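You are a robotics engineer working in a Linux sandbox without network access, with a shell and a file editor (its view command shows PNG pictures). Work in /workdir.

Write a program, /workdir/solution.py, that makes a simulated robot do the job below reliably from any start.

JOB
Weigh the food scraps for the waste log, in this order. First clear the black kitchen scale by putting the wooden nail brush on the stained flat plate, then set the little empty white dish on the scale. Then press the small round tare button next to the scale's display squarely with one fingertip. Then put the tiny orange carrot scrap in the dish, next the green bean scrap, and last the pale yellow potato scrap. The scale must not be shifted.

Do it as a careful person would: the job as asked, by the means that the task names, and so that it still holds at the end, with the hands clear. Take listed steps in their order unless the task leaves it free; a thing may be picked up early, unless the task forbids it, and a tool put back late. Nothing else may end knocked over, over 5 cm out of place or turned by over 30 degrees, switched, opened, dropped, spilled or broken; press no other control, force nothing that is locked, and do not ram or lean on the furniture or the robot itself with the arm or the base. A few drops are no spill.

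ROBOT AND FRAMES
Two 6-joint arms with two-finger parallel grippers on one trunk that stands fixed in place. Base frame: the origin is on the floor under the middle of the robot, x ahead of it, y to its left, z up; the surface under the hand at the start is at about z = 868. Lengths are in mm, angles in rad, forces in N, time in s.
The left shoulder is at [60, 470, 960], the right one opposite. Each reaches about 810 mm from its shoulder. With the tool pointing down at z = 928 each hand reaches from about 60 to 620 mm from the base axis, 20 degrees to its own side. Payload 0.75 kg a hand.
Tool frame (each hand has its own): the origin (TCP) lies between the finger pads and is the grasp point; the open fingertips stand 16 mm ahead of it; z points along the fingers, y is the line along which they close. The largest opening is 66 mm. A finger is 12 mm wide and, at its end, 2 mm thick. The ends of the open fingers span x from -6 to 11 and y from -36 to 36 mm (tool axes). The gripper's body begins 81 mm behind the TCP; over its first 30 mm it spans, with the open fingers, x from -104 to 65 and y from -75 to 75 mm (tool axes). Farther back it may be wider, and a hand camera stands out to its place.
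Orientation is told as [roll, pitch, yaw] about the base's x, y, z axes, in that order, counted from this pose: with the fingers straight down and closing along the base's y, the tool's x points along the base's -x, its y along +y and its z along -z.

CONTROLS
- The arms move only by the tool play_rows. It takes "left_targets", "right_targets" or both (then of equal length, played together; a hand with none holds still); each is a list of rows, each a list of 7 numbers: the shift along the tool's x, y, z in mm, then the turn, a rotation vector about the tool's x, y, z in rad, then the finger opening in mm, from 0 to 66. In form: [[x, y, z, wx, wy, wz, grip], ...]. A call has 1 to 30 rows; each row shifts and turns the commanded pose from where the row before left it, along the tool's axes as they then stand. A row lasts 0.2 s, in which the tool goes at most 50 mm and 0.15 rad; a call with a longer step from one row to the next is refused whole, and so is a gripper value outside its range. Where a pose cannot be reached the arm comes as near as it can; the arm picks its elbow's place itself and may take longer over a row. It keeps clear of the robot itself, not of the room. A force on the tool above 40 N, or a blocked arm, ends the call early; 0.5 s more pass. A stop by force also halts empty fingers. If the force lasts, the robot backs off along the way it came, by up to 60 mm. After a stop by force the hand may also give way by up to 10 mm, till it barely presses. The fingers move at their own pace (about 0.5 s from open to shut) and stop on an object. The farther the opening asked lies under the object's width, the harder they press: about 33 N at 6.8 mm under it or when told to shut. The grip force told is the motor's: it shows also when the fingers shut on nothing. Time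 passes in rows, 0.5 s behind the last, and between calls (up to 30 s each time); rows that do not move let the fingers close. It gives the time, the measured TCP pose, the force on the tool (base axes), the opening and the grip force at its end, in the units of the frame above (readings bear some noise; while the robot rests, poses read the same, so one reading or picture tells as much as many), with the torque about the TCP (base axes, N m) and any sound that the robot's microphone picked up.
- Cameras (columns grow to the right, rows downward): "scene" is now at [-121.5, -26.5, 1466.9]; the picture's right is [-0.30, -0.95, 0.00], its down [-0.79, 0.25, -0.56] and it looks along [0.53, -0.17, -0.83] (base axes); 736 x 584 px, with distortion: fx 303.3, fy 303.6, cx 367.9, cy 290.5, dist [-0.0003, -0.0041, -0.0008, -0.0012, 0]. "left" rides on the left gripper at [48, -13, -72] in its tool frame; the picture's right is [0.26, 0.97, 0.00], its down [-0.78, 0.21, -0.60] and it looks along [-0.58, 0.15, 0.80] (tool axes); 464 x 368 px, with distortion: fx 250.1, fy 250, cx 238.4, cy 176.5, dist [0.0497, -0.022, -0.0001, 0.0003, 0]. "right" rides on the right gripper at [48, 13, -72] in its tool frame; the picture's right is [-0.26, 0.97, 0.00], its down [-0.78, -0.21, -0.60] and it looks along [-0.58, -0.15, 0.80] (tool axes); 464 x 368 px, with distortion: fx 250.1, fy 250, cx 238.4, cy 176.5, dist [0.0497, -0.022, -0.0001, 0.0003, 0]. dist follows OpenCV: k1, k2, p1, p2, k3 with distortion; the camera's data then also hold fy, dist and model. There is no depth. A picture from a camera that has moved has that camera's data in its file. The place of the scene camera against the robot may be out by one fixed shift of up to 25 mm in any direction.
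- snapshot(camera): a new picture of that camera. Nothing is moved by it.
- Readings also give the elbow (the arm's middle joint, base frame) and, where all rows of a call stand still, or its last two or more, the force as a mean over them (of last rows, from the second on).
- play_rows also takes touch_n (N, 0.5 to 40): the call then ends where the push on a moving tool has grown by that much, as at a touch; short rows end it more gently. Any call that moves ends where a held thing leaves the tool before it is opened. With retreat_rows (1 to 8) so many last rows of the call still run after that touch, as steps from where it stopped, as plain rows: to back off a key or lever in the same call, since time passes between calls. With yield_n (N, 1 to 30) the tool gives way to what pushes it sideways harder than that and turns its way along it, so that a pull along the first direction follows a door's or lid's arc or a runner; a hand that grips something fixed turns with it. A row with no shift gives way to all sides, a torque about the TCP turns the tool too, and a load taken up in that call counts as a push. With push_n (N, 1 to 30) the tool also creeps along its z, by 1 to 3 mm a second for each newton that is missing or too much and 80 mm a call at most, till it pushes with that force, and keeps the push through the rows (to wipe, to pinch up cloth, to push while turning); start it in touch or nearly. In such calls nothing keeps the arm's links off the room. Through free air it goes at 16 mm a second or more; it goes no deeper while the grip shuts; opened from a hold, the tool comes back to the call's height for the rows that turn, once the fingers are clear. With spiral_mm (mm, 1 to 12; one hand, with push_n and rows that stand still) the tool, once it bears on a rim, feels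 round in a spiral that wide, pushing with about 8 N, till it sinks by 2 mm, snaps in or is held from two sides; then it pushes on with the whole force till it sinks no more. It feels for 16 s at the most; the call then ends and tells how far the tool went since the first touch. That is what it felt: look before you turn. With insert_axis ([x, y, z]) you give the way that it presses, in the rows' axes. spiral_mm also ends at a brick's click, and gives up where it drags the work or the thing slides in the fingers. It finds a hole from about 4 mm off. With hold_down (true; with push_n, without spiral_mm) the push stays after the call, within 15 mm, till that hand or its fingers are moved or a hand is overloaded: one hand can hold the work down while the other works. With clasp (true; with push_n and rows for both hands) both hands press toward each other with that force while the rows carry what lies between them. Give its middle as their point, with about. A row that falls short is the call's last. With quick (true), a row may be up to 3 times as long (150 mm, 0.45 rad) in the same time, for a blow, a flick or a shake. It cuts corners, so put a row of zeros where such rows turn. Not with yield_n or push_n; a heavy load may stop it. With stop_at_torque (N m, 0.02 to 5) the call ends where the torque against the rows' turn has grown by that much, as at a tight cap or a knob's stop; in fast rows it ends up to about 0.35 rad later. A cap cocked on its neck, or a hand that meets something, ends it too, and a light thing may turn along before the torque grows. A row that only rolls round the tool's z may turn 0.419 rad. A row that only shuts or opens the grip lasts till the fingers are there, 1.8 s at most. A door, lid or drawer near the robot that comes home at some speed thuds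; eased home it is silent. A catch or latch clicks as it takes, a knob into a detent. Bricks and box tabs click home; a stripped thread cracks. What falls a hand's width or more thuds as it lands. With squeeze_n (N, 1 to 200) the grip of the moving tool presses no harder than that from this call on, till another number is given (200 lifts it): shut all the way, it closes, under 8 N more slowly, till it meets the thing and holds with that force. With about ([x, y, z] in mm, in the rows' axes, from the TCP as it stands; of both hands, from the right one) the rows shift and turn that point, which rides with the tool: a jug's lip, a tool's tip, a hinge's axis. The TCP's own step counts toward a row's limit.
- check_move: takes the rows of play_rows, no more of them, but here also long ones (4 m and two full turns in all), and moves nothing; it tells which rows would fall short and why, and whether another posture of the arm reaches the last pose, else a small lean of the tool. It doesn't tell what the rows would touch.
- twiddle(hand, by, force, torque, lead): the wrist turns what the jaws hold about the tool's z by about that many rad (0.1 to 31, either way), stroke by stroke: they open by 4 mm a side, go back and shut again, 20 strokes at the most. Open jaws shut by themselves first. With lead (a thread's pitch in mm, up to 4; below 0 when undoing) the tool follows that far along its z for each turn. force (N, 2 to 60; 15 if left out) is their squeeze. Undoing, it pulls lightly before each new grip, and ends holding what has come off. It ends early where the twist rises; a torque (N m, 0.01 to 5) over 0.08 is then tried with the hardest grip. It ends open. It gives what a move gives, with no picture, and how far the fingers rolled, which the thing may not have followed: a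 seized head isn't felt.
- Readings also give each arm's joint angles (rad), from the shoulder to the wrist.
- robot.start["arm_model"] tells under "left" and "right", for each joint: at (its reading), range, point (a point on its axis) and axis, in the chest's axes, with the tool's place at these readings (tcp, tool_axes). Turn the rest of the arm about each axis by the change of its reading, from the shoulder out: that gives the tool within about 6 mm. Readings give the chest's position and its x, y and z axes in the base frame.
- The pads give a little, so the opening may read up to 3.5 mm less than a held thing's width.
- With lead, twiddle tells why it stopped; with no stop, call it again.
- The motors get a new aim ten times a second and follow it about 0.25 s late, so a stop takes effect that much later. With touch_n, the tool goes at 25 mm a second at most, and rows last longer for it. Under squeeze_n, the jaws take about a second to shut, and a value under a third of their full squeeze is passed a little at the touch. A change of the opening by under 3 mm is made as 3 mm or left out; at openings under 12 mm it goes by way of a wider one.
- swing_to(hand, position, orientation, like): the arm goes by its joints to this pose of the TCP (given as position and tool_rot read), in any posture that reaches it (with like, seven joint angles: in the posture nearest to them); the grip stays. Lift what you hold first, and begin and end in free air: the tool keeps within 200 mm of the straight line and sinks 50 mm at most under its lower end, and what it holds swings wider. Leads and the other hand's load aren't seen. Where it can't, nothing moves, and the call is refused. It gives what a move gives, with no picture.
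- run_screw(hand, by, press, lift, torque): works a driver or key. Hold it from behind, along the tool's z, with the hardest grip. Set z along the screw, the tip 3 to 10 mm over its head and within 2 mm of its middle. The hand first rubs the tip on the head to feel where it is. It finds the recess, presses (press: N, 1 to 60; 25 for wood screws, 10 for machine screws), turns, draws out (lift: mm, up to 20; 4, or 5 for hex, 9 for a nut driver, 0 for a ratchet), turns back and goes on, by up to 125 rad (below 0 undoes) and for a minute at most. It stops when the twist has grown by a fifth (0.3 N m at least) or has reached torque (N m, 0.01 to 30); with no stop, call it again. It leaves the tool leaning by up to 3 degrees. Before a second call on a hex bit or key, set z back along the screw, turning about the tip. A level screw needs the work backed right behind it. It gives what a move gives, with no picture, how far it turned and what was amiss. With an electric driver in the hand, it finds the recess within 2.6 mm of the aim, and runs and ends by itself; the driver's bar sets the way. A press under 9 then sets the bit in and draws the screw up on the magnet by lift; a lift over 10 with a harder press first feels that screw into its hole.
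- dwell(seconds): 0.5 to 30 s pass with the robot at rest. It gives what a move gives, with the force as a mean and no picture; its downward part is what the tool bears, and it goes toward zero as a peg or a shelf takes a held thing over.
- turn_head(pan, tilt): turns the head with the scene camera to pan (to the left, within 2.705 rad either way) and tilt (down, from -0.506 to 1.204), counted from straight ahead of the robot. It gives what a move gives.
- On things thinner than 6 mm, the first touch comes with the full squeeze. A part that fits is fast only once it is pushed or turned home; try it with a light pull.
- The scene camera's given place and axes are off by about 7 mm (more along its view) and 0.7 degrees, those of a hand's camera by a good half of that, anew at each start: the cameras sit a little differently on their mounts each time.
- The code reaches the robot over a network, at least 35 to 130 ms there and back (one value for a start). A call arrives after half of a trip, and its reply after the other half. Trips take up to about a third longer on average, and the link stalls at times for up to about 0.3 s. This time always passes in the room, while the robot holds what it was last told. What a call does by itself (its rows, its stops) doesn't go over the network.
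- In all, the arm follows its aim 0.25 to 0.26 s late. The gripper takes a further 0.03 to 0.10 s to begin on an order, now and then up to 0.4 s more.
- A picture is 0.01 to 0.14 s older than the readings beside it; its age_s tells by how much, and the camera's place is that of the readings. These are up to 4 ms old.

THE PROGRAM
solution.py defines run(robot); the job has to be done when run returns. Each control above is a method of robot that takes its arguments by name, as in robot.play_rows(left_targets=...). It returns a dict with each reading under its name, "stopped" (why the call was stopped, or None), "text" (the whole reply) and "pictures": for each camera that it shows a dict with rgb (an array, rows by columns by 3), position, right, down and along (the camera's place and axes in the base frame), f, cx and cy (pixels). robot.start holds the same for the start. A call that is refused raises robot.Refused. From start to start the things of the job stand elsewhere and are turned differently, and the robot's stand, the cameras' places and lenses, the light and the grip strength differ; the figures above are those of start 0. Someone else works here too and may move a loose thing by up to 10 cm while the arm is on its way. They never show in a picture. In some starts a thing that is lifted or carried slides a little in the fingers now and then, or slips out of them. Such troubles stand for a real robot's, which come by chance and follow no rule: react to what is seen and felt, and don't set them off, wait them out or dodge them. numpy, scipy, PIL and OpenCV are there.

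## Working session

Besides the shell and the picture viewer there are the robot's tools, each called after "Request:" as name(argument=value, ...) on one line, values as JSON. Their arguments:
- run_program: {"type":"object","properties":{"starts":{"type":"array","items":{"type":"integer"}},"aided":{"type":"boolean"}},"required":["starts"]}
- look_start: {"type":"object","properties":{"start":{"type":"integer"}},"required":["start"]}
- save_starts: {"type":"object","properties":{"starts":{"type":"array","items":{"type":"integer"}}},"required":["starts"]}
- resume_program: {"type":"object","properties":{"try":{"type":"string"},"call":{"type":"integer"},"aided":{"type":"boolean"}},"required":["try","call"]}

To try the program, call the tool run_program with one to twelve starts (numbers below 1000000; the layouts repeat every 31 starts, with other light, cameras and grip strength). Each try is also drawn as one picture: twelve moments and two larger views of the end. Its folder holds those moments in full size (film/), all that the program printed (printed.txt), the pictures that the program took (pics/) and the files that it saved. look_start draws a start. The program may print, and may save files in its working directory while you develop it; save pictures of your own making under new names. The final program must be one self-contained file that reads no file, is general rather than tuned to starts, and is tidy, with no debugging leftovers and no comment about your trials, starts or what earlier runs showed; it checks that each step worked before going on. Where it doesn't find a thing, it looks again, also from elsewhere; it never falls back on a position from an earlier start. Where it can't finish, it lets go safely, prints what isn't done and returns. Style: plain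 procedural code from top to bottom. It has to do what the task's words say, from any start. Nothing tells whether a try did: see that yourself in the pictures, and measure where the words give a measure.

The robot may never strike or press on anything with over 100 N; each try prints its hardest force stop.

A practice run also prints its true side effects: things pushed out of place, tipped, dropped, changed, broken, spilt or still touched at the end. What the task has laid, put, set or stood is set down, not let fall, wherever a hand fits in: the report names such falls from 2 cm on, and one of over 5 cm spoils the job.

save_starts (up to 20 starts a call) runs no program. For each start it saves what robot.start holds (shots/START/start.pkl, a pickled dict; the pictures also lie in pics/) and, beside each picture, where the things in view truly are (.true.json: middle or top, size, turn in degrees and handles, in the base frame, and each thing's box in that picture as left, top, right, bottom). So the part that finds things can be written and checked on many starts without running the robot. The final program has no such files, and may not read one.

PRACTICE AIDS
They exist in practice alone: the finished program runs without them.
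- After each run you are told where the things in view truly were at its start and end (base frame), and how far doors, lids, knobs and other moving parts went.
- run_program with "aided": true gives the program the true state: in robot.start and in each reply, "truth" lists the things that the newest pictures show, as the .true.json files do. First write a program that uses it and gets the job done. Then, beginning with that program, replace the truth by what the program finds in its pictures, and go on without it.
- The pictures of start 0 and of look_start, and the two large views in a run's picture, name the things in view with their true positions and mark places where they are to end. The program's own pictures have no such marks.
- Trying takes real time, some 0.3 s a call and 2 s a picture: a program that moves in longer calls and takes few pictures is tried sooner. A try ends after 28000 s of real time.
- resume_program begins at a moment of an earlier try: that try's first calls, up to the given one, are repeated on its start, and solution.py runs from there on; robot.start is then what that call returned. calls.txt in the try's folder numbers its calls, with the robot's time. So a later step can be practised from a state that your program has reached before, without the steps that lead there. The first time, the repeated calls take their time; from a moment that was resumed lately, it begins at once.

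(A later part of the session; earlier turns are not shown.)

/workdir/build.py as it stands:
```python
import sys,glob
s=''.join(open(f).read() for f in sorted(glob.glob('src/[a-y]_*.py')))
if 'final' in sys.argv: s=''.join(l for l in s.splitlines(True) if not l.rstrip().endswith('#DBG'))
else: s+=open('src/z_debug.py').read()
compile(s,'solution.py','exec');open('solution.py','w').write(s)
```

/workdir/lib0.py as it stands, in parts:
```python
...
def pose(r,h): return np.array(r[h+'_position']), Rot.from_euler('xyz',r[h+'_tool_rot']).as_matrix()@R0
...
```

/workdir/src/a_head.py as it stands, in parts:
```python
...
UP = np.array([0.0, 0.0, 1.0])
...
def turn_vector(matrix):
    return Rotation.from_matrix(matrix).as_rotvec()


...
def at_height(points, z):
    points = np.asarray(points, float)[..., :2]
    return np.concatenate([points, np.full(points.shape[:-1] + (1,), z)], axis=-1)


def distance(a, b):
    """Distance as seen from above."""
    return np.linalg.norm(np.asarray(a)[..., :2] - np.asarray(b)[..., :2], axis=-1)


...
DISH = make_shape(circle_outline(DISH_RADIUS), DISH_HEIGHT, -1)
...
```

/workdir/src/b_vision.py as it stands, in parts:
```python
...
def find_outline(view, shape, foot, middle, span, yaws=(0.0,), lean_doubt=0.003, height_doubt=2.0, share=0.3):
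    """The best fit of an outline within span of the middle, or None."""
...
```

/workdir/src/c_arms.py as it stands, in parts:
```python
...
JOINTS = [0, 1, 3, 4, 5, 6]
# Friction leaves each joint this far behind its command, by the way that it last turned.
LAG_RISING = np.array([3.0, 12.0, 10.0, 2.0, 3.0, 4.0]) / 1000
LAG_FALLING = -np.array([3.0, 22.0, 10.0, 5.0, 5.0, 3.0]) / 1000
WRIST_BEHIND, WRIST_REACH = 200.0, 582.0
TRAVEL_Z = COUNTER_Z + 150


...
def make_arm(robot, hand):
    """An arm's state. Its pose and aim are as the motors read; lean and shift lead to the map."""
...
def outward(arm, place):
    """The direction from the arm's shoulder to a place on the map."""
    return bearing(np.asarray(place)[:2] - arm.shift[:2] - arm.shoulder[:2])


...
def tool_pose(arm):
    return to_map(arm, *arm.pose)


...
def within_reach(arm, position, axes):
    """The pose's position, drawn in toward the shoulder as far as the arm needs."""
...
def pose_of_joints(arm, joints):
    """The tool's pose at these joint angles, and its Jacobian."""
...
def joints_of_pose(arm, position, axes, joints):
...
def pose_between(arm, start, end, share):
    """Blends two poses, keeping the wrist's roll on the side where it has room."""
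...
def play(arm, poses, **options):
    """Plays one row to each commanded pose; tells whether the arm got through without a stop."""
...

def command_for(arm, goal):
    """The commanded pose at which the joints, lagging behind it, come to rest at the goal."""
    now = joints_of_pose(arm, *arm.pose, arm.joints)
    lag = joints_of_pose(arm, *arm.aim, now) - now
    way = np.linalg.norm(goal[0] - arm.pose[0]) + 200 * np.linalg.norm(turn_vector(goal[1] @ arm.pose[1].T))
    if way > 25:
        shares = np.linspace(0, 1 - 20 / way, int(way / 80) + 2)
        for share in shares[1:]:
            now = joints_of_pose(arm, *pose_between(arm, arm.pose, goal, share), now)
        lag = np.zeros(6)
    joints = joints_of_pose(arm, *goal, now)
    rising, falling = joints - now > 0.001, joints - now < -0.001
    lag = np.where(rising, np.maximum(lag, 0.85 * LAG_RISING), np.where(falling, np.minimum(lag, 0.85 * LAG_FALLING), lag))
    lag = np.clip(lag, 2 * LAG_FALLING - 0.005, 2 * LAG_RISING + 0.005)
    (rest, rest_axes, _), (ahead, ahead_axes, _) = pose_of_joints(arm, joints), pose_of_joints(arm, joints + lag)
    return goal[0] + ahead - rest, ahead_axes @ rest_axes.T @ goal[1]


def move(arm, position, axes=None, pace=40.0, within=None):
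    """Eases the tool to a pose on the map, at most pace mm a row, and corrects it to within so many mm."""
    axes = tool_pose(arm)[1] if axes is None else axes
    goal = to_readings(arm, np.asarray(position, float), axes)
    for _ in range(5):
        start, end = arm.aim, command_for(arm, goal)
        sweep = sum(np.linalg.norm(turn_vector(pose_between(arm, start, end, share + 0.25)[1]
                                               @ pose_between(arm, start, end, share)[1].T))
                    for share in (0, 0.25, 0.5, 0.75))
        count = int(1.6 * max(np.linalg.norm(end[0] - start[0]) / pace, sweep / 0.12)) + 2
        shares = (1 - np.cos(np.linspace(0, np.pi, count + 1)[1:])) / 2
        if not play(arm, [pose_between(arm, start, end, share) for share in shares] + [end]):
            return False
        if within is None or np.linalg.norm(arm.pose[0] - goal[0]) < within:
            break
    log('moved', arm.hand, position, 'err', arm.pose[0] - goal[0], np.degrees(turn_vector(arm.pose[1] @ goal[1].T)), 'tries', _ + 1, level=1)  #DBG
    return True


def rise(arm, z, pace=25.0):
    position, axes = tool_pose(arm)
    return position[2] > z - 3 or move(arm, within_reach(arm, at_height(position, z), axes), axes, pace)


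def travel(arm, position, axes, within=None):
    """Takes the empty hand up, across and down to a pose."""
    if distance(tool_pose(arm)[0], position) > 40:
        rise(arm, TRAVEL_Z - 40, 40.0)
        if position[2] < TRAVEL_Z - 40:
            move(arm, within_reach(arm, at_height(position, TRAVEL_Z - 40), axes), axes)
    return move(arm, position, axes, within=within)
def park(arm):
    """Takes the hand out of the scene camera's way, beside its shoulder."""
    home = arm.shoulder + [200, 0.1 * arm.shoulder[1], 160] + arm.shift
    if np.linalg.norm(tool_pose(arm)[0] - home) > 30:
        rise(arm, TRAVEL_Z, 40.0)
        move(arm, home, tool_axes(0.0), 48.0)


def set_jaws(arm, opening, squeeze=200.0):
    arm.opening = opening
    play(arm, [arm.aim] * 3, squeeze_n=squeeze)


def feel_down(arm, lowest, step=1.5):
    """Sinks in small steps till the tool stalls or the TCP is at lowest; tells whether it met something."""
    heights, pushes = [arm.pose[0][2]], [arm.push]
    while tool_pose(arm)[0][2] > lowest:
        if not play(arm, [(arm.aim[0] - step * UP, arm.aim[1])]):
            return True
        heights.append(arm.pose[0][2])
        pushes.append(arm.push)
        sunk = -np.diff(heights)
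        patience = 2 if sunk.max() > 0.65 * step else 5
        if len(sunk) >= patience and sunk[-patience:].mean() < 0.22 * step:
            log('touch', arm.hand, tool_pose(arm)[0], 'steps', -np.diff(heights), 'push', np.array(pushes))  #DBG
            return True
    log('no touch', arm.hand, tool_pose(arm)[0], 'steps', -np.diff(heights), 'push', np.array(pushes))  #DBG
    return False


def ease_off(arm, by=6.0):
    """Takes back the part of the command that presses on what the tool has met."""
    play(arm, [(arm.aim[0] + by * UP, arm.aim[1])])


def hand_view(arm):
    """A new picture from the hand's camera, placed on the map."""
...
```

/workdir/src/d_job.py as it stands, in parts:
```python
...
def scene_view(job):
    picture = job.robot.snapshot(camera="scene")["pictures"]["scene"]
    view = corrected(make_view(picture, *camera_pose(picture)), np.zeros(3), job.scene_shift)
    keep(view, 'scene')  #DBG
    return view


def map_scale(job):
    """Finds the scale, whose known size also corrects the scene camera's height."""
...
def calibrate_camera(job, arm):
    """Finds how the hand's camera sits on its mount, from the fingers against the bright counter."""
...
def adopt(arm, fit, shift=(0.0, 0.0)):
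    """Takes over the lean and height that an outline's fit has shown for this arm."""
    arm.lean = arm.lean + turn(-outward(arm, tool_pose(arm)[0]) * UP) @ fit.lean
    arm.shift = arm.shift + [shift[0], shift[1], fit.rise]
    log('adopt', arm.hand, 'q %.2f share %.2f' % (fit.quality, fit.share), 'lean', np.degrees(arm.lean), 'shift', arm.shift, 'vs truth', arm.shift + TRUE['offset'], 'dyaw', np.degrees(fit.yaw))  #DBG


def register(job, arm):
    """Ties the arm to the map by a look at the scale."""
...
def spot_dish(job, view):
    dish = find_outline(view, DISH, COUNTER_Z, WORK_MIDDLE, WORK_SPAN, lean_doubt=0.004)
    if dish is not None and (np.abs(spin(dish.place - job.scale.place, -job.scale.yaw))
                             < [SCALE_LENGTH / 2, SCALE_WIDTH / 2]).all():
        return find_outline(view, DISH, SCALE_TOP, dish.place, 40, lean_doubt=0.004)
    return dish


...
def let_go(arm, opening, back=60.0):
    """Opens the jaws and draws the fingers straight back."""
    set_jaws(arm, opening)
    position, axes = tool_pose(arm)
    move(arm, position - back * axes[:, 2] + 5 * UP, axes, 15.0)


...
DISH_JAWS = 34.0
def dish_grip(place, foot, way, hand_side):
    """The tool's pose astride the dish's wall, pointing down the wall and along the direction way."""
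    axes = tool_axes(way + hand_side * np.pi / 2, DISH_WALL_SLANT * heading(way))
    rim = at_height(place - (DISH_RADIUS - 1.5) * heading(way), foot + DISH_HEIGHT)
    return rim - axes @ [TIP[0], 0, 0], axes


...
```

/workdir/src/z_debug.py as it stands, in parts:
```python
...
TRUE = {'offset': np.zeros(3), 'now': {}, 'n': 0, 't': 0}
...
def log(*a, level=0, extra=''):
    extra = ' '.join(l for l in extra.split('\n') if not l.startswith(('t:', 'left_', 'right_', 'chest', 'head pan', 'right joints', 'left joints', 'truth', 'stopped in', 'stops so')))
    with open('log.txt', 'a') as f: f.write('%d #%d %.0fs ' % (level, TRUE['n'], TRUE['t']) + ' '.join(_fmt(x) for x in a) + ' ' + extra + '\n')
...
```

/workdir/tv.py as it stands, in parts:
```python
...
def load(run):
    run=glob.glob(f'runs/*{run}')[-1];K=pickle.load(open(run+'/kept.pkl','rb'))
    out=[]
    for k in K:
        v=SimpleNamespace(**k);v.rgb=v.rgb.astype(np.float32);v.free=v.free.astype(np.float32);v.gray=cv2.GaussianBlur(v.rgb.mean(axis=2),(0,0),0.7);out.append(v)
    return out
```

View /workdir/v/a.png

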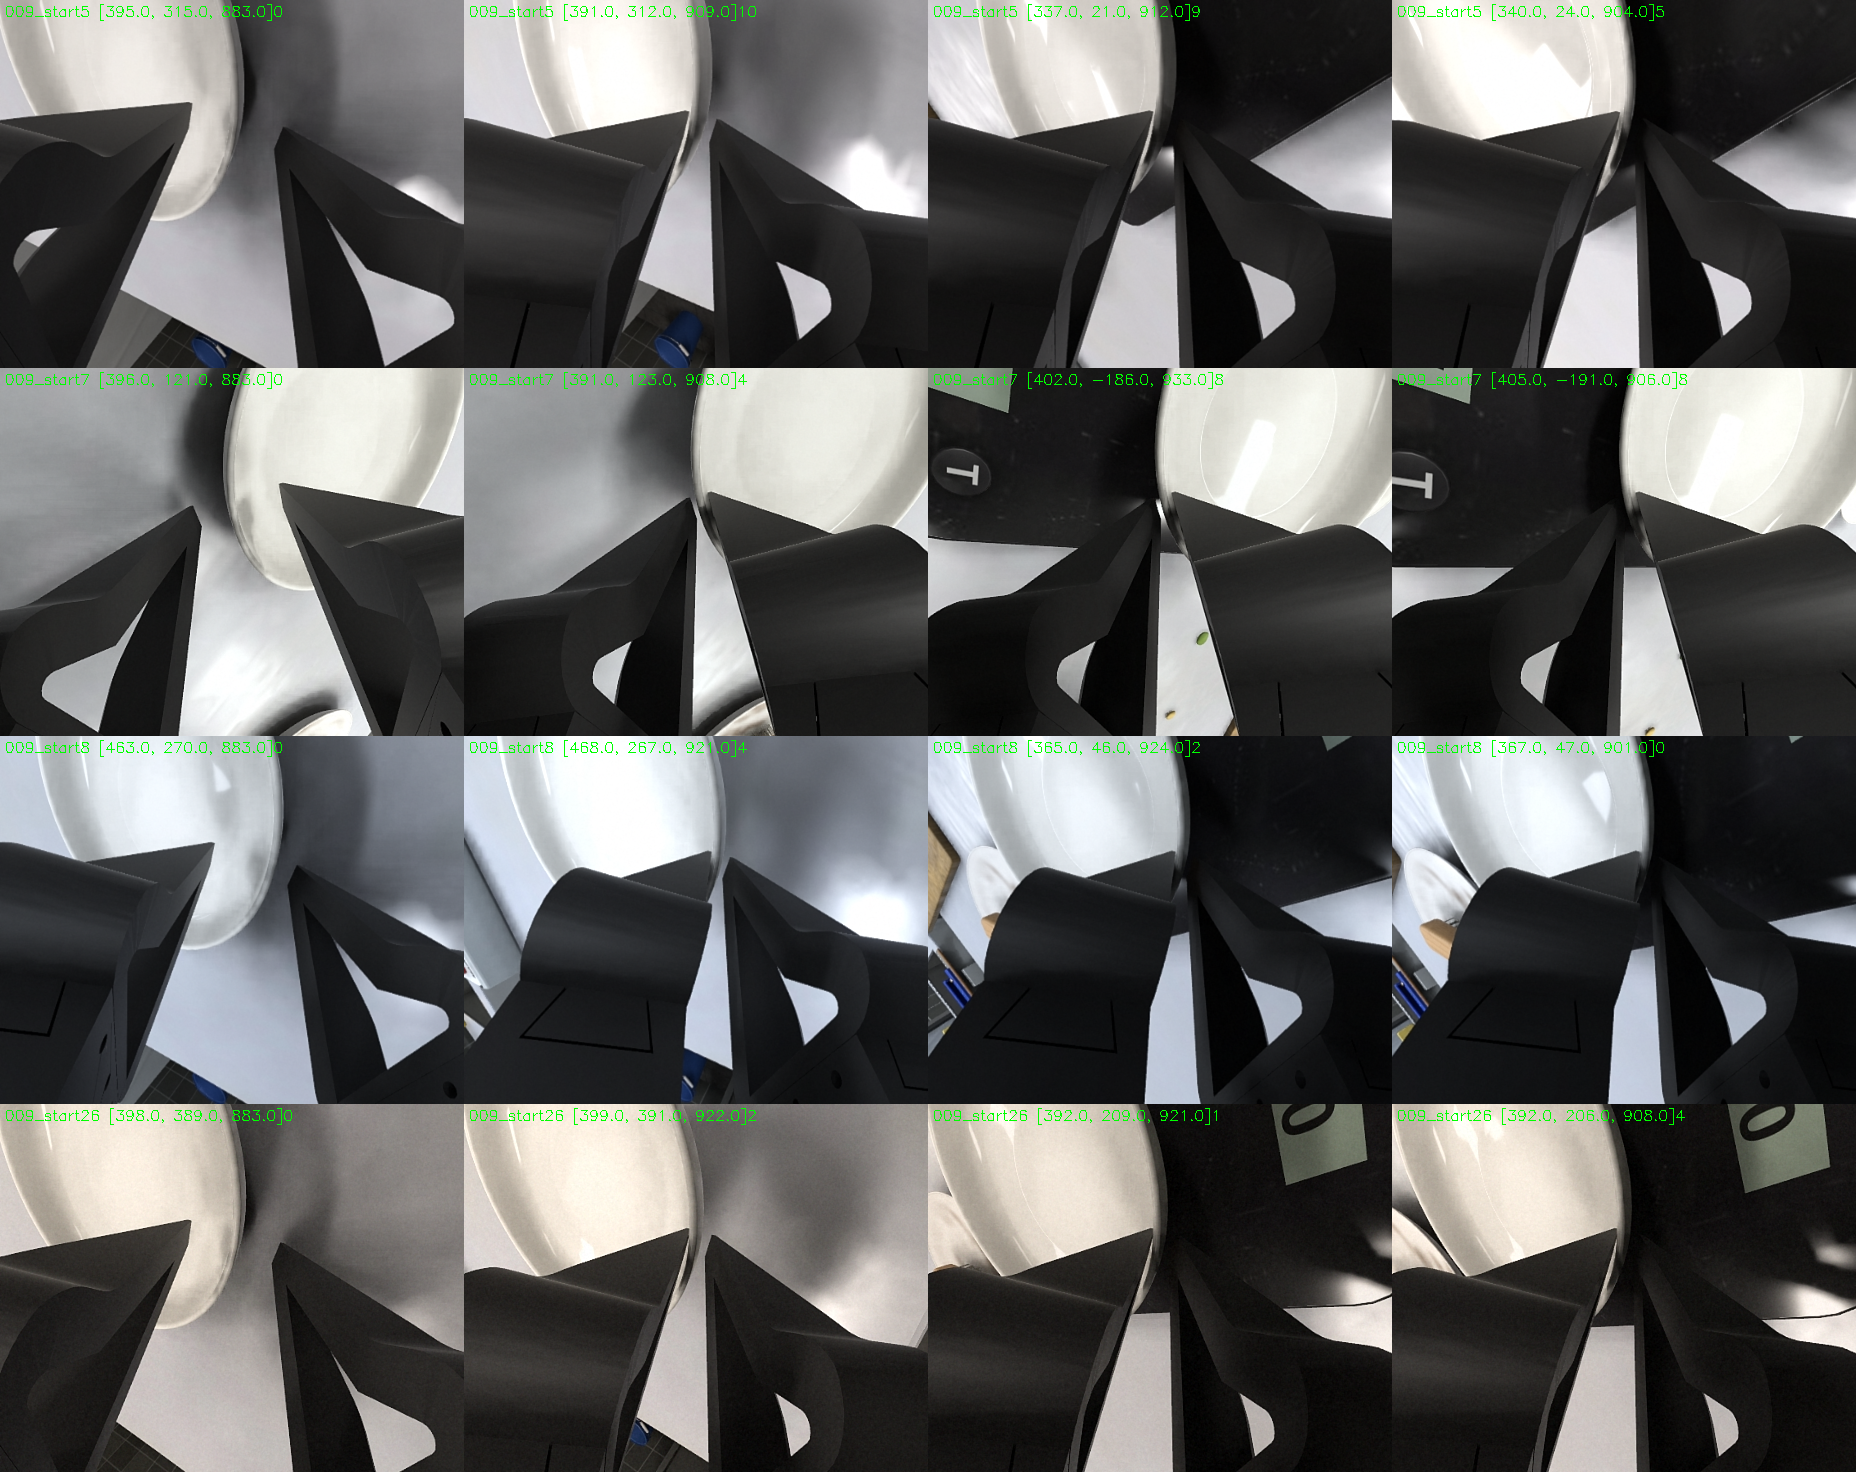

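```bash
cd /workdir && cat > jl2.py <<'E'
import pickle,glob,sys,numpy as np,cv2
from types import SimpleNamespace
exec(''.join(l for f in ['src/a_head.py','src/b_vision.py','src/c_arms.py'] for l in open(f) if '#DBG' not in l))
S=pickle.load(open('shots/3/start.pkl','rb'))
rows=[]
for ri,run in enumerate(sorted(glob.glob('runs/%s*'%sys.argv[1]))):
    R=pickle.load(open(run+'/rec.pkl','rb'))
    for h in ('left','right'):
        arm=make_arm(SimpleNamespace(start=S),h)
        r=[x for x in R if x['hand']==h]
        for a,b in zip(r,r[1:]):
            if b['fn'][0] not in('move','feel_down') or b['fn'][1]=='park' or b['pose'][0][2]>1100:continue
            p,ax,J=pose_of_joints(arm,b['q'])
            wrist=p-120*ax[:,2]
            lever=np.abs(J[2]+120*np.cross(J[3:].T,-ax[:,2])[:,2])
            rows.append(np.r_[ri,h=='left',b['fn'][0]=='move',b['opening']<1,(b['q']-a['q'])*1000,(b['cmd']-b['q'])*1000,lever,np.linalg.norm(b['pose'][0]-a['pose'][0])])
D=np.array(rows)
for j in (0,1,2,3,4,5):
  for sg in (1,-1):
    m=(sg*D[:,4+j]>2)&(D[:,22]<150)&(D[:,3]==0)
    x=D[m,16+j];y=D[m,10+j]
    if j in(1,2):
        A=np.c_[np.ones(m.sum()),x/100];c=least_squares(lambda c:A@c-y,[0,0],loss='soft_l1').x
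        print(j,sg,m.sum(),'fit',c.round(1),'res mad',np.median(abs(A@c-y)).round(1),'lever',np.percentile(x,[5,50,95]).round())
        for lo,hi in zip(np.percentile(x,[0,20,40,60,80]),np.percentile(x,[20,40,60,80,100])):
            k=(x>=lo)&(x<=hi);print('    %d-%d'%(lo,hi),np.percentile(y[k],[10,50,90]).round(1))
        print('   per run',[ (int(r),np.median((y-A@c)[D[m,0]==r]).round(1)) for r in np.unique(D[m,0])], 'move',np.median((y-A@c)[D[m,2]==1]).round(1))
    else: print(j,sg,m.sum(),np.percentile(y,[10,50,90]).round(1))
E
python3 jl2.py 009 | sed 's/np.float64//g'
```

```text
0 1 60 [-2.4  0.9  3.9]
0 -1 60 [-5.3 -2.3  0.8]
1 1 127 fit [17.6 -2.1] res mad 2.8 lever [221. 425. 531.]
    198-344 [ 3.5 10.5 18.1]
    344-397 [ 4.2  8.5 12.6]
    397-433 [ 5.3  9.1 12.3]
    433-486 [ 6.2 10.8 14.7]
    486-577 [-0.2  6.1 11.7]
   per run [(0, (5.6)), (1, (0.0)), (2, (-1.1)), (3, (3.0)), (4, (-3.0)), (5, (-1.0))] move 0.1
1 -1 95 fit [ 2.9 -7.1] res mad 2.9 lever [288. 405. 561.]
    199-346 [-25.3 -20.3 -14.8]
    346-402 [-31.1 -22.  -17.4]
    402-429 [-31.2 -27.3 -22.6]
    429-467 [-31.3 -28.1 -24. ]
    467-580 [-44.4 -34.5 -27.5]
   per run [(0, (2.2)), (1, (1.5)), (2, (-2.1)), (3, (3.8)), (4, (-2.5)), (5, (2.8))] move -0.1
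2 1 148 fit [12.2 -1.7] res mad 2.7 lever [257. 279. 320.]
    253-263 [ 0.2  8.5 11. ]
    263-276 [1.8 7.3 9.2]
    276-284 [ 3.2  8.8 12.2]
    284-299 [-2.   5.7 11.4]
    299-342 [ 0.8  6.7 13.3]
   per run [(0, (-3.6)), (1, (3.2)), (2, (-1.2)), (3, (-1.2)), (4, (1.0)), (5, (2.3))] move -0.5
2 -1 120 fit [-4.8 -0.5] res mad 2.9 lever [265. 296. 331.]
    256-279 [-10.3  -5.4  -2.6]
    279-292 [-9.  -5.8 -3. ]
    292-303 [-12.5  -6.9  -0.2]
    303-316 [-13.1  -9.2  -2.2]
    316-344 [-14.3  -5.    1.5]
   per run [(0, (1.2)), (1, (-0.3)), (2, (-0.5)), (3, (-5.1)), (4, (1.8)), (5, (2.1))] move -0.0
3 1 99 [-5.2  4.   8.5]
3 -1 90 [-11.7  -0.7   5.9]
4 1 119 [-5.5  0.5  5.9]
4 -1 206 [-9.1 -4.9  1. ]
5 1 116 [-6.2  1.8  7.5]
5 -1 106 [-7.5 -2.6  5.8]
```

```bash
cd /workdir && python3 - <<'E'
import pickle,numpy as np
from scipy.spatial.transform import Rotation as Ro
np.set_printoptions(precision=1,suppress=True,linewidth=200)
R=pickle.load(open('runs/009_start8/rec.pkl','rb'))
k=0
for a,b in zip(R,R[1:]):
    if b['fn'][0]=='feel_down' and b['fn'][1] in('take_scrap','press_button'):
        print(b['n'],'dpos',b['pose'][0]-a['pose'][0],'drot',Ro.from_matrix(b['pose'][1]@a['pose'][1].T).as_rotvec()*1000,'dq',(b['q']-a['q'])*1000,'dread',((b['read']-a['read'])*1000).round(),'lag',(b['cmd']-b['read']-(b['q']-b['read']))*1000);k+=1
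        if k>22:break
E
```

```text
105 dpos [-0.3  0.1 -1.2] drot [-1.  0. -0.] dq [ 0.8  1.8  1.3 -0.4 -2.   1.1] dread [ 0.  2.  1.  0. -2.  0.] lag [-1.4  7.6 10.1  5.9 -4.9 -4. ]
106 dpos [ 0.2  0.2 -0.9] drot [ 1. -0.  0.] dq [-0.4  1.2  1.1  0.3 -3.3 -0.4] dread [ 0.  0.  2.  0. -3.  0.] lag [-1.   8.1 11.5  5.5 -5.8 -3.4]
107 dpos [ 0.   0.3 -2.2] drot [0. 0. 0.] dq [ 0.3  3.2  2.2 -0.1 -5.5  0.5] dread [ 0.  3.  2.  0. -6.  0.] lag [-1.3  6.5 11.7  5.5 -4.5 -3.8]
108 dpos [-0.1  0.1 -0.9] drot [0. 0. 0.] dq [ 0.3  1.1  1.3 -0.  -2.4  0.4] dread [ 0.  2.  2.  0. -3.  0.] lag [-1.5  7.1 12.9  5.5 -6.2 -4. ]
109 dpos [ 0.2  0.2 -1. ] drot [ 1. -0.  2.] dq [-0.4  1.3  1.3  0.3 -3.6 -2.3] dread [ 0.  2.  0.  0. -2.  0.] lag [-1.2  7.5 14.   5.1 -6.7 -1.5]
110 dpos [ 0.1  0.  -1.2] drot [ 1. -0.  0.] dq [-0.3  0.8  2.8  0.3 -4.6 -0.3] dread [ 0.  0.  3.  0. -7.  0.] lag [-0.8  8.4 13.5  4.7 -6.2 -1. ]
111 dpos [ 0.   0.1 -0.2] drot [ 2.  -0.1  0.1] dq [-0.2 -0.7  1.9  0.7 -3.  -0.4] dread [ 0.  0.  2.  0. -2.  0.] lag [-0.6 10.9 14.   3.9 -7.2 -0.4]
112 dpos [ 0.1  0.2 -0.1] drot [-0.1 -2.  -0. ] dq [ 0.7  0.4 -0.2 -1.9 -0.9  1.4] dread [ 0.  0.  0.  0.  0. -2.] lag [ -1.3  12.3  16.5   5.8 -10.5  -1.6]
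139 dpos [ 0.  -0.1  0.1] drot [0. 0. 0.] dq [-0.1 -0.4  0.3 -0.   0.1 -0.1] dread [ 0. -1.  2.  0.  0.  0.] lag [ -4.6 -28.9  14.    8.4  -6.2  -8. ]
140 dpos [-0.6 -0.9 -0.6] drot [-2.   0.9 -0. ] dq [ 0.3 -1.2  4.2 -0.1 -0.8  0.4] dread [0. 0. 1. 0. 0. 0.] lag [ -5.  -25.9  12.2   8.4  -9.6  -8.3]
141 dpos [ 0.2  0.3 -0.2] drot [ 2.  -0.9  0. ] dq [-0.1 -0.   0.8  0.  -3.  -0. ] dread [ 0.  0.  2.  0. -4.  0.] lag [ -4.9 -24.   13.7   8.3 -10.8  -8. ]
142 dpos [ 0.2  0.4 -0.1] drot [ 3.1 -1.9  2.1] dq [ 0.1 -0.8  1.7 -0.5 -4.5 -1.5] dread [ 0.  0.  2.  0. -3.  0.] lag [ -5.  -21.3  14.4   8.7 -10.4  -6.3]
143 dpos [-0.2 -0.3 -1.6] drot [0. 0. 0.] dq [ 0.1  0.9  4.2 -0.1 -5.1  0.4] dread [ 0.  0.  5.  0. -7.  0.] lag [ -5.1 -20.4  12.4   8.8  -9.5  -6.5]
144 dpos [ 0.2  0.3 -0.3] drot [ 2.   0.1 -0. ] dq [-0.5  0.4  0.4  1.  -2.6 -0.7] dread [-1. -2.  2.  0. -3.  0.] lag [ -4.6 -18.9  14.3   7.7 -11.   -5.6]
145 dpos [-0.2 -0.1 -0.6] drot [ 2.1 -1.9  0.1] dq [ 0.6 -1.5  4.7 -1.  -5.8  1.2] dread [ 0.  0.  2.  0. -4.  0.] lag [ -5.2 -15.5  11.9   8.6  -9.3  -6.6]
146 dpos [ 0.1  0.1 -0.4] drot [1. 0. 0.] dq [-0.3  0.4  0.8  0.5 -2.1 -0.4] dread [ 0.  0.  1.  0. -5.  0.] lag [ -4.9 -13.9  13.3   8.1 -11.4  -6. ]
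147 dpos [ 1.1  0.1 -0.7] drot [ 6.1 -1.7  1.1] dq [-2.5 -1.3  4.5  1.  -9.7 -3.5] dread [-2.  0.  4.  0. -7. -3.] lag [ -2.4 -10.8  10.9   7.   -5.8  -2.3]
148 dpos [ 0.4  0.5 -0.4] drot [ 3.  -0.9 -1. ] dq [-0.5  0.6  0.5  0.5 -4.1  0.4] dread [ 0.  0.  2.  1. -5.  0.] lag [-1.9 -9.4 12.6  6.4 -5.8 -2.5]
149 dpos [ 0.  -0.3 -1.1] drot [0. 0. 0.] dq [-0.3  0.6  3.  -0.1 -3.6 -0.1] dread [ 0.  0.  3.  0. -4.  0.] lag [-1.6 -8.  11.7  6.4 -6.2 -2.2]
150 dpos [ 0.2  0.1 -0.3] drot [2.  0.1 1. ] dq [-0.7 -0.2  1.4  1.  -3.  -1.9] dread [ 0.  0.  2.  0. -3. -2.] lag [-0.9 -5.8 12.5  5.4 -7.3 -0.1]
151 dpos [0. 0. 0.] drot [0. 0. 0.] dq [ 0.  0. -0.  0.  0. -0.] dread [-2.  0.  0.  0.  0.  0.] lag [ -0.9  -3.9  14.6   5.3 -11.3   0.1]
```

```bash
cd /workdir && cat > jl3.py <<'E'
import pickle,glob,sys,numpy as np,cv2
from types import SimpleNamespace
exec(''.join(l for f in ['src/a_head.py','src/b_vision.py','src/c_arms.py'] for l in open(f) if '#DBG' not in l))
np.set_printoptions(precision=1,suppress=True,linewidth=200)
for ri,run in enumerate(sorted(glob.glob('runs/%s*'%sys.argv[1]))):
    s=int(run.split('start')[1]);S=pickle.load(open(f'shots/{s}/start.pkl','rb'))
    R=pickle.load(open(run+'/rec.pkl','rb'))
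    for h in ('left','right'):
        arm=make_arm(SimpleNamespace(start=S),h);p0=arm.pose[0]
        r=[x for x in R if x['hand']==h];A=[];y=[]
        for a,b in zip(r,r[1:]):
            if b['fn'][0] not in('move',) or b['fn'][1]=='park' or b['pose'][0][2]>1100 or b['opening']<1:continue
            p,ax,J=pose_of_joints(arm,b['q']);Ji=np.linalg.inv(J)
            d=b['aim'][0]-p0;T=np.zeros((6,6));T[:3,:3]=np.eye(3);T[3:,3:]=np.eye(3)/1000;T[:3,3:]=np.array([np.cross(e,d) for e in np.eye(3)]).T/1000
            M=Ji@T*1000;dq=(b['q']-a['q'])*1000;lag=(b['cmd']-b['q'])*1000
            lev=abs(J[2,1]+120*np.cross(J[3:,1],-ax[:,2])[2])/100
            for j in range(6):
                if abs(dq[j])>3:
                    model=[1.5,9,8,2,3,2][j] if dq[j]>0 else [-1.5,2.9-7.1*lev,-7,-2,-3,-2][j]
                    A.append(M[j]);y.append(model-lag[j])
        if len(y)<60:continue
        A=np.array(A);y=np.array(y);c=least_squares(lambda c:A@c-y,np.zeros(6),loss='soft_l1').x
        print(s,h,len(y),'start',p0,np.array(S[h+'_tool_rot'])*1000,'fit shift',c[:3],'rot',c[3:],'mad',np.median(abs(y)).round(1),np.median(abs(A@c-y)).round(1))
E
python3 jl3.py 009
```

```text
1 right 177 start [ 315.  -161.4 1084.7] [-7.  9.  2.] fit shift [-0.2 -1.   0.5] rot [ 0.1 -0.3  1. ] mad 2.6 2.4
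2 right 174 start [ 304.3 -181.1 1084.4] [-9.  7.  2.] fit shift [-0.1 -0.4  0.1] rot [-0.1  2.5  1.9] mad 2.7 2.2
26 left 320 start [ 311.5  279.6 1122.7] [3. 7. 0.] fit shift [-0.1 -0.2  0.1] rot [ 1.8 -2.7 -1.4] mad 2.7 2.4
5 left 106 start [ 266.4  115.7 1124.7] [11.  5.  0.] fit shift [-2.2  0.8  2. ] rot [-6.8  0.6 -1.2] mad 4.2 3.2
5 right 99 start [ 271.7 -100.  1084.4] [-9.  5.  1.] fit shift [-0.5  0.1  1.1] rot [2.  0.4 1.5] mad 2.4 2.3
7 right 274 start [ 309.8 -359.3 1171.8] [-5.  4.  0.] fit shift [0.  0.8 0.2] rot [-2.6 -1.  -1.8] mad 3.4 2.8
8 left 101 start [ 315.9  162.1 1084.2] [9. 7. 0.] fit shift [-0.  -0.   1.7] rot [-6.3 -0.8  0.3] mad 3.2 3.3
8 right 106 start [ 316.5 -159.8 1083.7] [-11.   7.   0.] fit shift [-0.2  0.4  1.4] rot [-0.6 -4.3  0.1] mad 3.2 2.5
```

```bash
cd /workdir && python3 - <<'E'
def sub(f,a,b,c=1):
    s=open(f).read(); assert a in s,(f,a); open(f,'w').write(s.replace(a,b,c))
def subfn(f,name,new):
    s=open(f).read(); i=s.index('def '+name+'('); j=s.find('\n\n\n',i); open(f,'w').write(s[:i]+new.strip('\n')+s[j:])
sub('src/c_arms.py','''# Friction leaves each joint this far behind its command, by the way that it last turned.
LAG_RISING = np.array([3.0, 12.0, 10.0, 2.0, 3.0, 4.0]) / 1000
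LAG_FALLING = -np.array([3.0, 22.0, 10.0, 5.0, 5.0, 3.0]) / 1000
''','''# Friction leaves each joint this far behind its command, by the way that it last turned.
# When the shoulder lifts, it lags the more the farther out the arm's weight hangs (rad per mm).
LAG_RISING = np.array([1.5, 8.5, 7.5, 2.5, 1.5, 2.0]) / 1000
LAG_FALLING = -np.array([2.5, 0.0, 7.0, 2.5, 4.5, 2.5]) / 1000
LAG_LIFTING = -np.array([0.0, 0.06, 0.0, 0.0, 0.0, 0.0]) / 1000
''')
subfn('src/c_arms.py','command_for','''
def command_for(arm, goal):
    """The commanded pose at which the joints, lagging behind it, come to rest at the goal."""
    now = joints_of_pose(arm, *arm.pose, arm.joints)
    lag = joints_of_pose(arm, *arm.aim, now) - now
    way = np.linalg.norm(goal[0] - arm.pose[0]) + 200 * np.linalg.norm(turn_vector(goal[1] @ arm.pose[1].T))
    if way > 25:
        for share in np.linspace(0, 1 - 20 / way, int(way / 80) + 2)[1:]:
            now = joints_of_pose(arm, *pose_between(arm, arm.pose, goal, share), now)
    if way > 90:
        lag = np.zeros(6)
    joints = joints_of_pose(arm, *goal, now)
    lag_falling = LAG_FALLING + LAG_LIFTING * distance(goal[0] - 120 * goal[1][:, 2], arm.shoulder)
    lag = np.clip(lag, 1.7 * lag_falling - 0.004, 1.7 * LAG_RISING + 0.004)
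    lag = np.where(joints - now > 0.002, np.where(lag > 0.3 * LAG_RISING, lag, LAG_RISING), lag)
    lag = np.where(joints - now < -0.002, np.where(lag < 0.7 * lag_falling, lag, lag_falling), lag)
    (rest, rest_axes, _), (ahead, ahead_axes, _) = pose_of_joints(arm, joints), pose_of_joints(arm, joints + lag)
    return goal[0] + ahead - rest, ahead_axes @ rest_axes.T @ goal[1]
''')
sub('src/c_arms.py','''    for _ in range(5):
        start, end = arm.aim, command_for''','''    for _ in range(4):
        start, end = arm.aim, command_for''')
sub('src/c_arms.py','''        if within is None or np.linalg.norm(arm.pose[0] - goal[0]) < within:
''','''        if within is None or np.linalg.norm((arm.pose[0] - goal[0]) * [1, 1, 0.65]) < within:
''')
subfn('src/c_arms.py','rise','''
def rise(arm, z, pace=25.0):
    """Lifts the TCP to at least this height; the soft arm may need a second go."""
    for _ in range(3):
        position, axes = tool_pose(arm)
        if position[2] > z - 4:
            break
        if not move(arm, within_reach(arm, at_height(position, z), axes), axes, pace):
            return False
    return True
''')
subfn('src/c_arms.py','feel_down','''
def feel_down(arm, lowest, step=1.5):
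    """Sinks in small steps till the tool stalls or the TCP is at lowest; tells whether it met something."""
    heights = [arm.pose[0][2]]
    while tool_pose(arm)[0][2] > lowest:
        if not play(arm, [(arm.aim[0] - step * UP, arm.aim[1])]):
            return True
        heights.append(arm.pose[0][2])
        trailing = arm.pose[0][2] - arm.aim[0][2]
        if trailing > 17 or (trailing > 6 and len(heights) > 3 and heights[-4] - heights[-1] < 0.6 * step):
            log('touch', arm.hand, tool_pose(arm)[0], 'steps', -np.diff(heights), 'trail', trailing, arm.push)  #DBG
            return True
    log('no touch', arm.hand, tool_pose(arm)[0], 'steps', -np.diff(heights))  #DBG
    return False
''')
sub('src/c_arms.py','def ease_off(arm, by=6.0):','def ease_off(arm):')
sub('src/c_arms.py','play(arm, [(arm.aim[0] + by * UP, arm.aim[1])])','play(arm, [(at_height(arm.aim[0], arm.pose[0][2] - 1), arm.aim[1])])')
E
cat > src/x_exp.py <<'E'
def run(robot):
    global DISH_WALL_SLANT
    job = SimpleNamespace(robot=robot, arms=[make_arm(robot, hand) for hand in ("left", "right")],
                          scene_shift=np.zeros(3), scale=None, plate=None, dish=None, timer=None)
    for arm in job.arms:
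        park(arm)
    map_scale(job)
    arm = job.arms[0]
    calibrate_camera(job, arm); register(job, arm); park(arm)
    for sl in (15, 23, 31, 39):
        for depth in (-3, 1, 5):
            DISH_WALL_SLANT = np.radians(sl)
            for _ in range(3):
                dish = spot_dish(job, scene_view(job)) if _ or sl == 15 and depth == -3 else dish
                way = outward(arm, dish.place)
                set_jaws(arm, DISH_JAWS)
                position, axes = dish_grip(dish.place, dish.foot, way, 1)
                travel(arm, position - 110 * axes[:, 2] + 25 * axes[:, 0], axes)
                seen = find_outline(hand_view(arm), DISH, dish.foot, dish.place, 50, (0.0,), 0.03, 6.0, 0.3)
                if seen is not None:
                    dish = seen; adopt(arm, dish)
                    position, axes = dish_grip(dish.place, dish.foot, way, 1)
                    move(arm, position - 40 * axes[:, 2], axes, 12.0)
                    t0 = np.array(TRUE['now']['tablet dish']['centre']); hand_view(arm)
                    if distance(t0, TRUE['now']['tablet dish']['centre']) < 2: break
                park(arm)
            move(arm, position + depth * axes[:, 2], axes, 12.0, within=2.5)
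            e = axes.T @ (tool_pose(arm)[0] - position); z0 = tool_pose(arm)[0][2]
            set_jaws(arm, 0.0, 200.0); w0 = arm.width
            hand_view(arm); t1 = TRUE['now']['tablet dish']
            rise(arm, z0 + 30, 10.0); hand_view(arm); t2 = TRUE['now']['tablet dish']
            log('EXP', sl, depth, 'e', e, 'w', w0, arm.width, 'tilt', t1['tilt'], t2['tilt'], 'drop', (tool_pose(arm)[0][2] - z0) - (t2['centre'][2] - 883), 'moved', np.array(t1['centre']) - t0)
            move(arm, position + 12 * UP, axes, 8.0); feel_down(arm, z0 - 10); ease_off(arm)
            let_go(arm, 22.0, 50.0)
E
python3 build.py; rm src/x_exp.py
```

```text
(no output)
```

Request:
run_program(starts=[5,8,3], aided=true)

```text
start 5: the program ran to its end; ended at 437 s after 379 calls; force stops 1, the hardest at 40 N; side effects: none; picture: runs/010_start5/film.png
truly, at the start (base frame, mm): nail brush middle [330.0, 20.0, 903.0], turned -84.0 degrees; used plate middle [583.0, 60.0, 878.0], turned 94.0 degrees; tablet dish middle [395.0, 315.0, 883.0], turned 175.0 degrees; kitchen scale pan top [330.0, 20.0, 886.0], turned -84.0 degrees; kitchen scale tare button middle [233.0, -46.0, 887.0], slid to -0.0 (shut 0.0, open 2.0); carrot scrap middle [340.0, -125.0, 871.0], turned -26.0 degrees; bean scrap middle [364.0, -207.0, 871.0], turned -109.0 degrees; potato scrap middle [394.0, -224.0, 871.0], turned -65.0 degrees; kitchen scale middle [312.0, 18.0, 877.0], turned -84.0 degrees; dial middle [290.0, -233.0, 916.0], turned to 0.0 degrees (shut 0.0, open 355.0); kitchen timer middle [290.0, -233.0, 885.0], turned -90.0 degrees; top bench drawer unit drawer middle [468.0, 200.0, 744.0], slid to 0.0 (shut 0.0, open 475.0)
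truly, at the end (base frame, mm): nail brush middle [330.0, 20.0, 903.0], turned -84.0 degrees; used plate middle [583.0, 60.0, 878.0], turned 94.0 degrees; tablet dish middle [438.0, 306.0, 883.0], turned 179.0 degrees; kitchen scale pan top [330.0, 20.0, 886.0], turned -84.0 degrees; kitchen scale tare button middle [233.0, -46.0, 887.0], slid to -0.0 (shut 0.0, open 2.0); carrot scrap middle [340.0, -125.0, 871.0], turned -26.0 degrees; bean scrap middle [364.0, -207.0, 871.0], turned -109.0 degrees; potato scrap middle [394.0, -224.0, 871.0], turned -65.0 degrees; kitchen scale middle [312.0, 18.0, 877.0], turned -84.0 degrees; top bench drawer unit drawer middle [468.0, 200.0, 744.0], slid to 0.0 (shut 0.0, open 475.0); dial middle [290.0, -233.0, 916.0], turned to 0.0 degrees (shut 0.0, open 355.0); kitchen timer middle [290.0, -233.0, 885.0], turned -90.0 degrees; second bench drawer unit drawer middle [468.0, 200.0, 609.0], slid to 0.0 (shut 0.0, open 475.0)
truly, parts that move: kitchen scale tare button slides from 0 (shut) to 2 (open) mm: -0 at the start, -0 to -0 on the way, -0 at the end; dial turns from 0 (shut) to 355 (open) degrees: 0 at the start, 0 to 0 on the way, 0 at the end; top bench drawer unit drawer slides from 0 (shut) to 475 (open) mm: 0 at the start, 0 to 0 on the way, 0 at the end; second bench drawer unit drawer slides from 0 (shut) to 475 (open) mm: 0 at the start, 0 to 0 on the way, 0 at the end; green wash button slides from 0 (shut) to 4 (open) mm: -0 at the start, -0 to -0 on the way, -0 at the end; red stop button slides from 0 (shut) to 4 (open) mm: -0 at the start, -0 to -0 on the way, -0 at the end; belt switch turns from 0 (shut) to 50 (open) degrees: 0 at the start, 0 to 0 on the way, 0 at the end

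start 8: the program ran to its end; ended at 452 s after 363 calls; force stops 0; side effects: none; picture: runs/010_start8/film.png
truly, at the start (base frame, mm): nail brush middle [366.0, 48.0, 903.0], turned -91.0 degrees; used plate middle [600.0, 66.0, 878.0], turned -90.0 degrees; tablet dish middle [463.0, 270.0, 883.0], turned -61.0 degrees; kitchen scale pan top [366.0, 48.0, 886.0], turned -91.0 degrees; kitchen scale tare button middle [261.0, -5.0, 887.0], slid to -0.0 (shut 0.0, open 2.0); carrot scrap middle [271.0, -61.0, 871.0], turned 161.0 degrees; bean scrap middle [429.0, -194.0, 871.0], turned -40.0 degrees; potato scrap middle [454.0, -287.0, 871.0], turned 106.0 degrees; kitchen scale middle [348.0, 48.0, 877.0], turned -91.0 degrees; dial middle [340.0, -214.0, 916.0], turned to 0.0 degrees (shut 0.0, open 355.0); kitchen timer middle [340.0, -214.0, 885.0], turned -90.0 degrees; top bench drawer unit drawer middle [518.0, 200.0, 744.0], slid to 0.0 (shut 0.0, open 475.0)
truly, at the end (base frame, mm): nail brush middle [366.0, 48.0, 903.0], turned -91.0 degrees; used plate middle [601.0, 65.0, 878.0], turned -91.0 degrees; tablet dish middle [552.0, 217.0, 884.0], turned -78.0 degrees; kitchen scale pan top [366.0, 48.0, 886.0], turned -91.0 degrees; kitchen scale tare button middle [261.0, -5.0, 887.0], slid to -0.0 (shut 0.0, open 2.0); carrot scrap middle [271.0, -61.0, 871.0], turned 161.0 degrees; bean scrap middle [429.0, -194.0, 871.0], turned -40.0 degrees; potato scrap middle [454.0, -287.0, 871.0], turned 106.0 degrees; kitchen scale middle [348.0, 48.0, 877.0], turned -91.0 degrees; top bench drawer unit drawer middle [518.0, 200.0, 744.0], slid to 0.0 (shut 0.0, open 475.0); second bench drawer unit drawer middle [518.0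, 200.0, 609.0], slid to 0.0 (shut 0.0, open 475.0); dial middle [340.0, -214.0, 916.0], turned to 0.0 degrees (shut 0.0, open 355.0); red stop button middle [859.0, 287.0, 936.0], slid to -0.0 (shut 0.0, open 4.0); kitchen timer middle [340.0, -214.0, 885.0], turned -90.0 degrees; green wash button middle [859.0, 328.0, 936.0], slid to -0.0 (shut 0.0, open 4.0); belt switch middle [859.0, 385.0, 941.0], turned to 0.0 degrees (shut 0.0, open 50.0)
truly, parts that move: kitchen scale tare button slides from 0 (shut) to 2 (open) mm: -0 at the start, -0 to -0 on the way, -0 at the end; dial turns from 0 (shut) to 355 (open) degrees: 0 at the start, 0 to 0 on the way, 0 at the end; top bench drawer unit drawer slides from 0 (shut) to 475 (open) mm: 0 at the start, 0 to 0 on the way, 0 at the end; second bench drawer unit drawer slides from 0 (shut) to 475 (open) mm: 0 at the start, 0 to 0 on the way, 0 at the end; third bench drawer unit drawer slides from 0 (shut) to 475 (open) mm: 0 at the start, 0 to 0 on the way, 0 at the end; red stop button slides from 0 (shut) to 4 (open) mm: -0 at the start, -0 to -0 on the way, -0 at the end; green wash button slides from 0 (shut) to 4 (open) mm: -0 at the start, -0 to -0 on the way, -0 at the end; belt switch turns from 0 (shut) to 50 (open) degrees: 0 at the start, 0 to 0 on the way, 0 at the end

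start 3: the program ran to its end; ended at 413 s after 363 calls; force stops 0; side effects: none; picture: runs/010_start3/film.png
truly, at the start (base frame, mm): nail brush middle [348.0, 39.0, 903.0], turned -90.0 degrees; used plate middle [647.0, 54.0, 878.0], turned 19.0 degrees; tablet dish middle [346.0, 227.0, 883.0], turned 107.0 degrees; kitchen scale pan top [348.0, 39.0, 886.0], turned -90.0 degrees; kitchen scale tare button middle [244.0, -16.0, 887.0], slid to -0.0 (shut 0.0, open 2.0); carrot scrap middle [402.0, -182.0, 871.0], turned -167.0 degrees; bean scrap middle [315.0, -96.0, 871.0], turned -33.0 degrees; potato scrap middle [378.0, -250.0, 871.0], turned 54.0 degrees; kitchen scale middle [330.0, 39.0, 877.0], turned -90.0 degrees; dial middle [290.0, -241.0, 916.0], turned to 0.0 degrees (shut 0.0, open 355.0); kitchen timer middle [290.0, -241.0, 885.0], turned -90.0 degrees; top bench drawer unit drawer middle [468.0, 300.0, 744.0], slid to 0.0 (shut 0.0, open 475.0)
truly, at the end (base frame, mm): nail brush middle [348.0, 39.0, 903.0], turned -90.0 degrees; used plate middle [647.0, 54.0, 878.0], turned 19.0 degrees; tablet dish middle [331.0, 233.0, 883.0], turned 113.0 degrees; kitchen scale pan top [348.0, 39.0, 886.0], turned -90.0 degrees; kitchen scale tare button middle [244.0, -16.0, 887.0], slid to -0.0 (shut 0.0, open 2.0); carrot scrap middle [402.0, -182.0, 871.0], turned -167.0 degrees; bean scrap middle [315.0, -96.0, 871.0], turned -33.0 degrees; potato scrap middle [378.0, -250.0, 871.0], turned 54.0 degrees; kitchen scale middle [330.0, 39.0, 877.0], turned -90.0 degrees; top bench drawer unit drawer middle [468.0, 300.0, 744.0], slid to 0.0 (shut 0.0, open 475.0); dial middle [290.0, -241.0, 916.0], turned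 to 0.0 degrees (shut 0.0, open 355.0); kitchen timer middle [290.0, -241.0, 885.0], turned -90.0 degrees; second bench drawer unit drawer middle [468.0, 300.0, 609.0], slid to 0.0 (shut 0.0, open 475.0)
truly, parts that move: kitchen scale tare button slides from 0 (shut) to 2 (open) mm: -0 at the start, -0 to -0 on the way, -0 at the end; dial turns from 0 (shut) to 355 (open) degrees: 0 at the start, 0 to 0 on the way, 0 at the end; top bench drawer unit drawer slides from 0 (shut) to 475 (open) mm: 0 at the start, 0 to 0 on the way, 0 at the end; second bench drawer unit drawer slides from 0 (shut) to 475 (open) mm: 0 at the start, 0 to 0 on the way, 0 at the end
```

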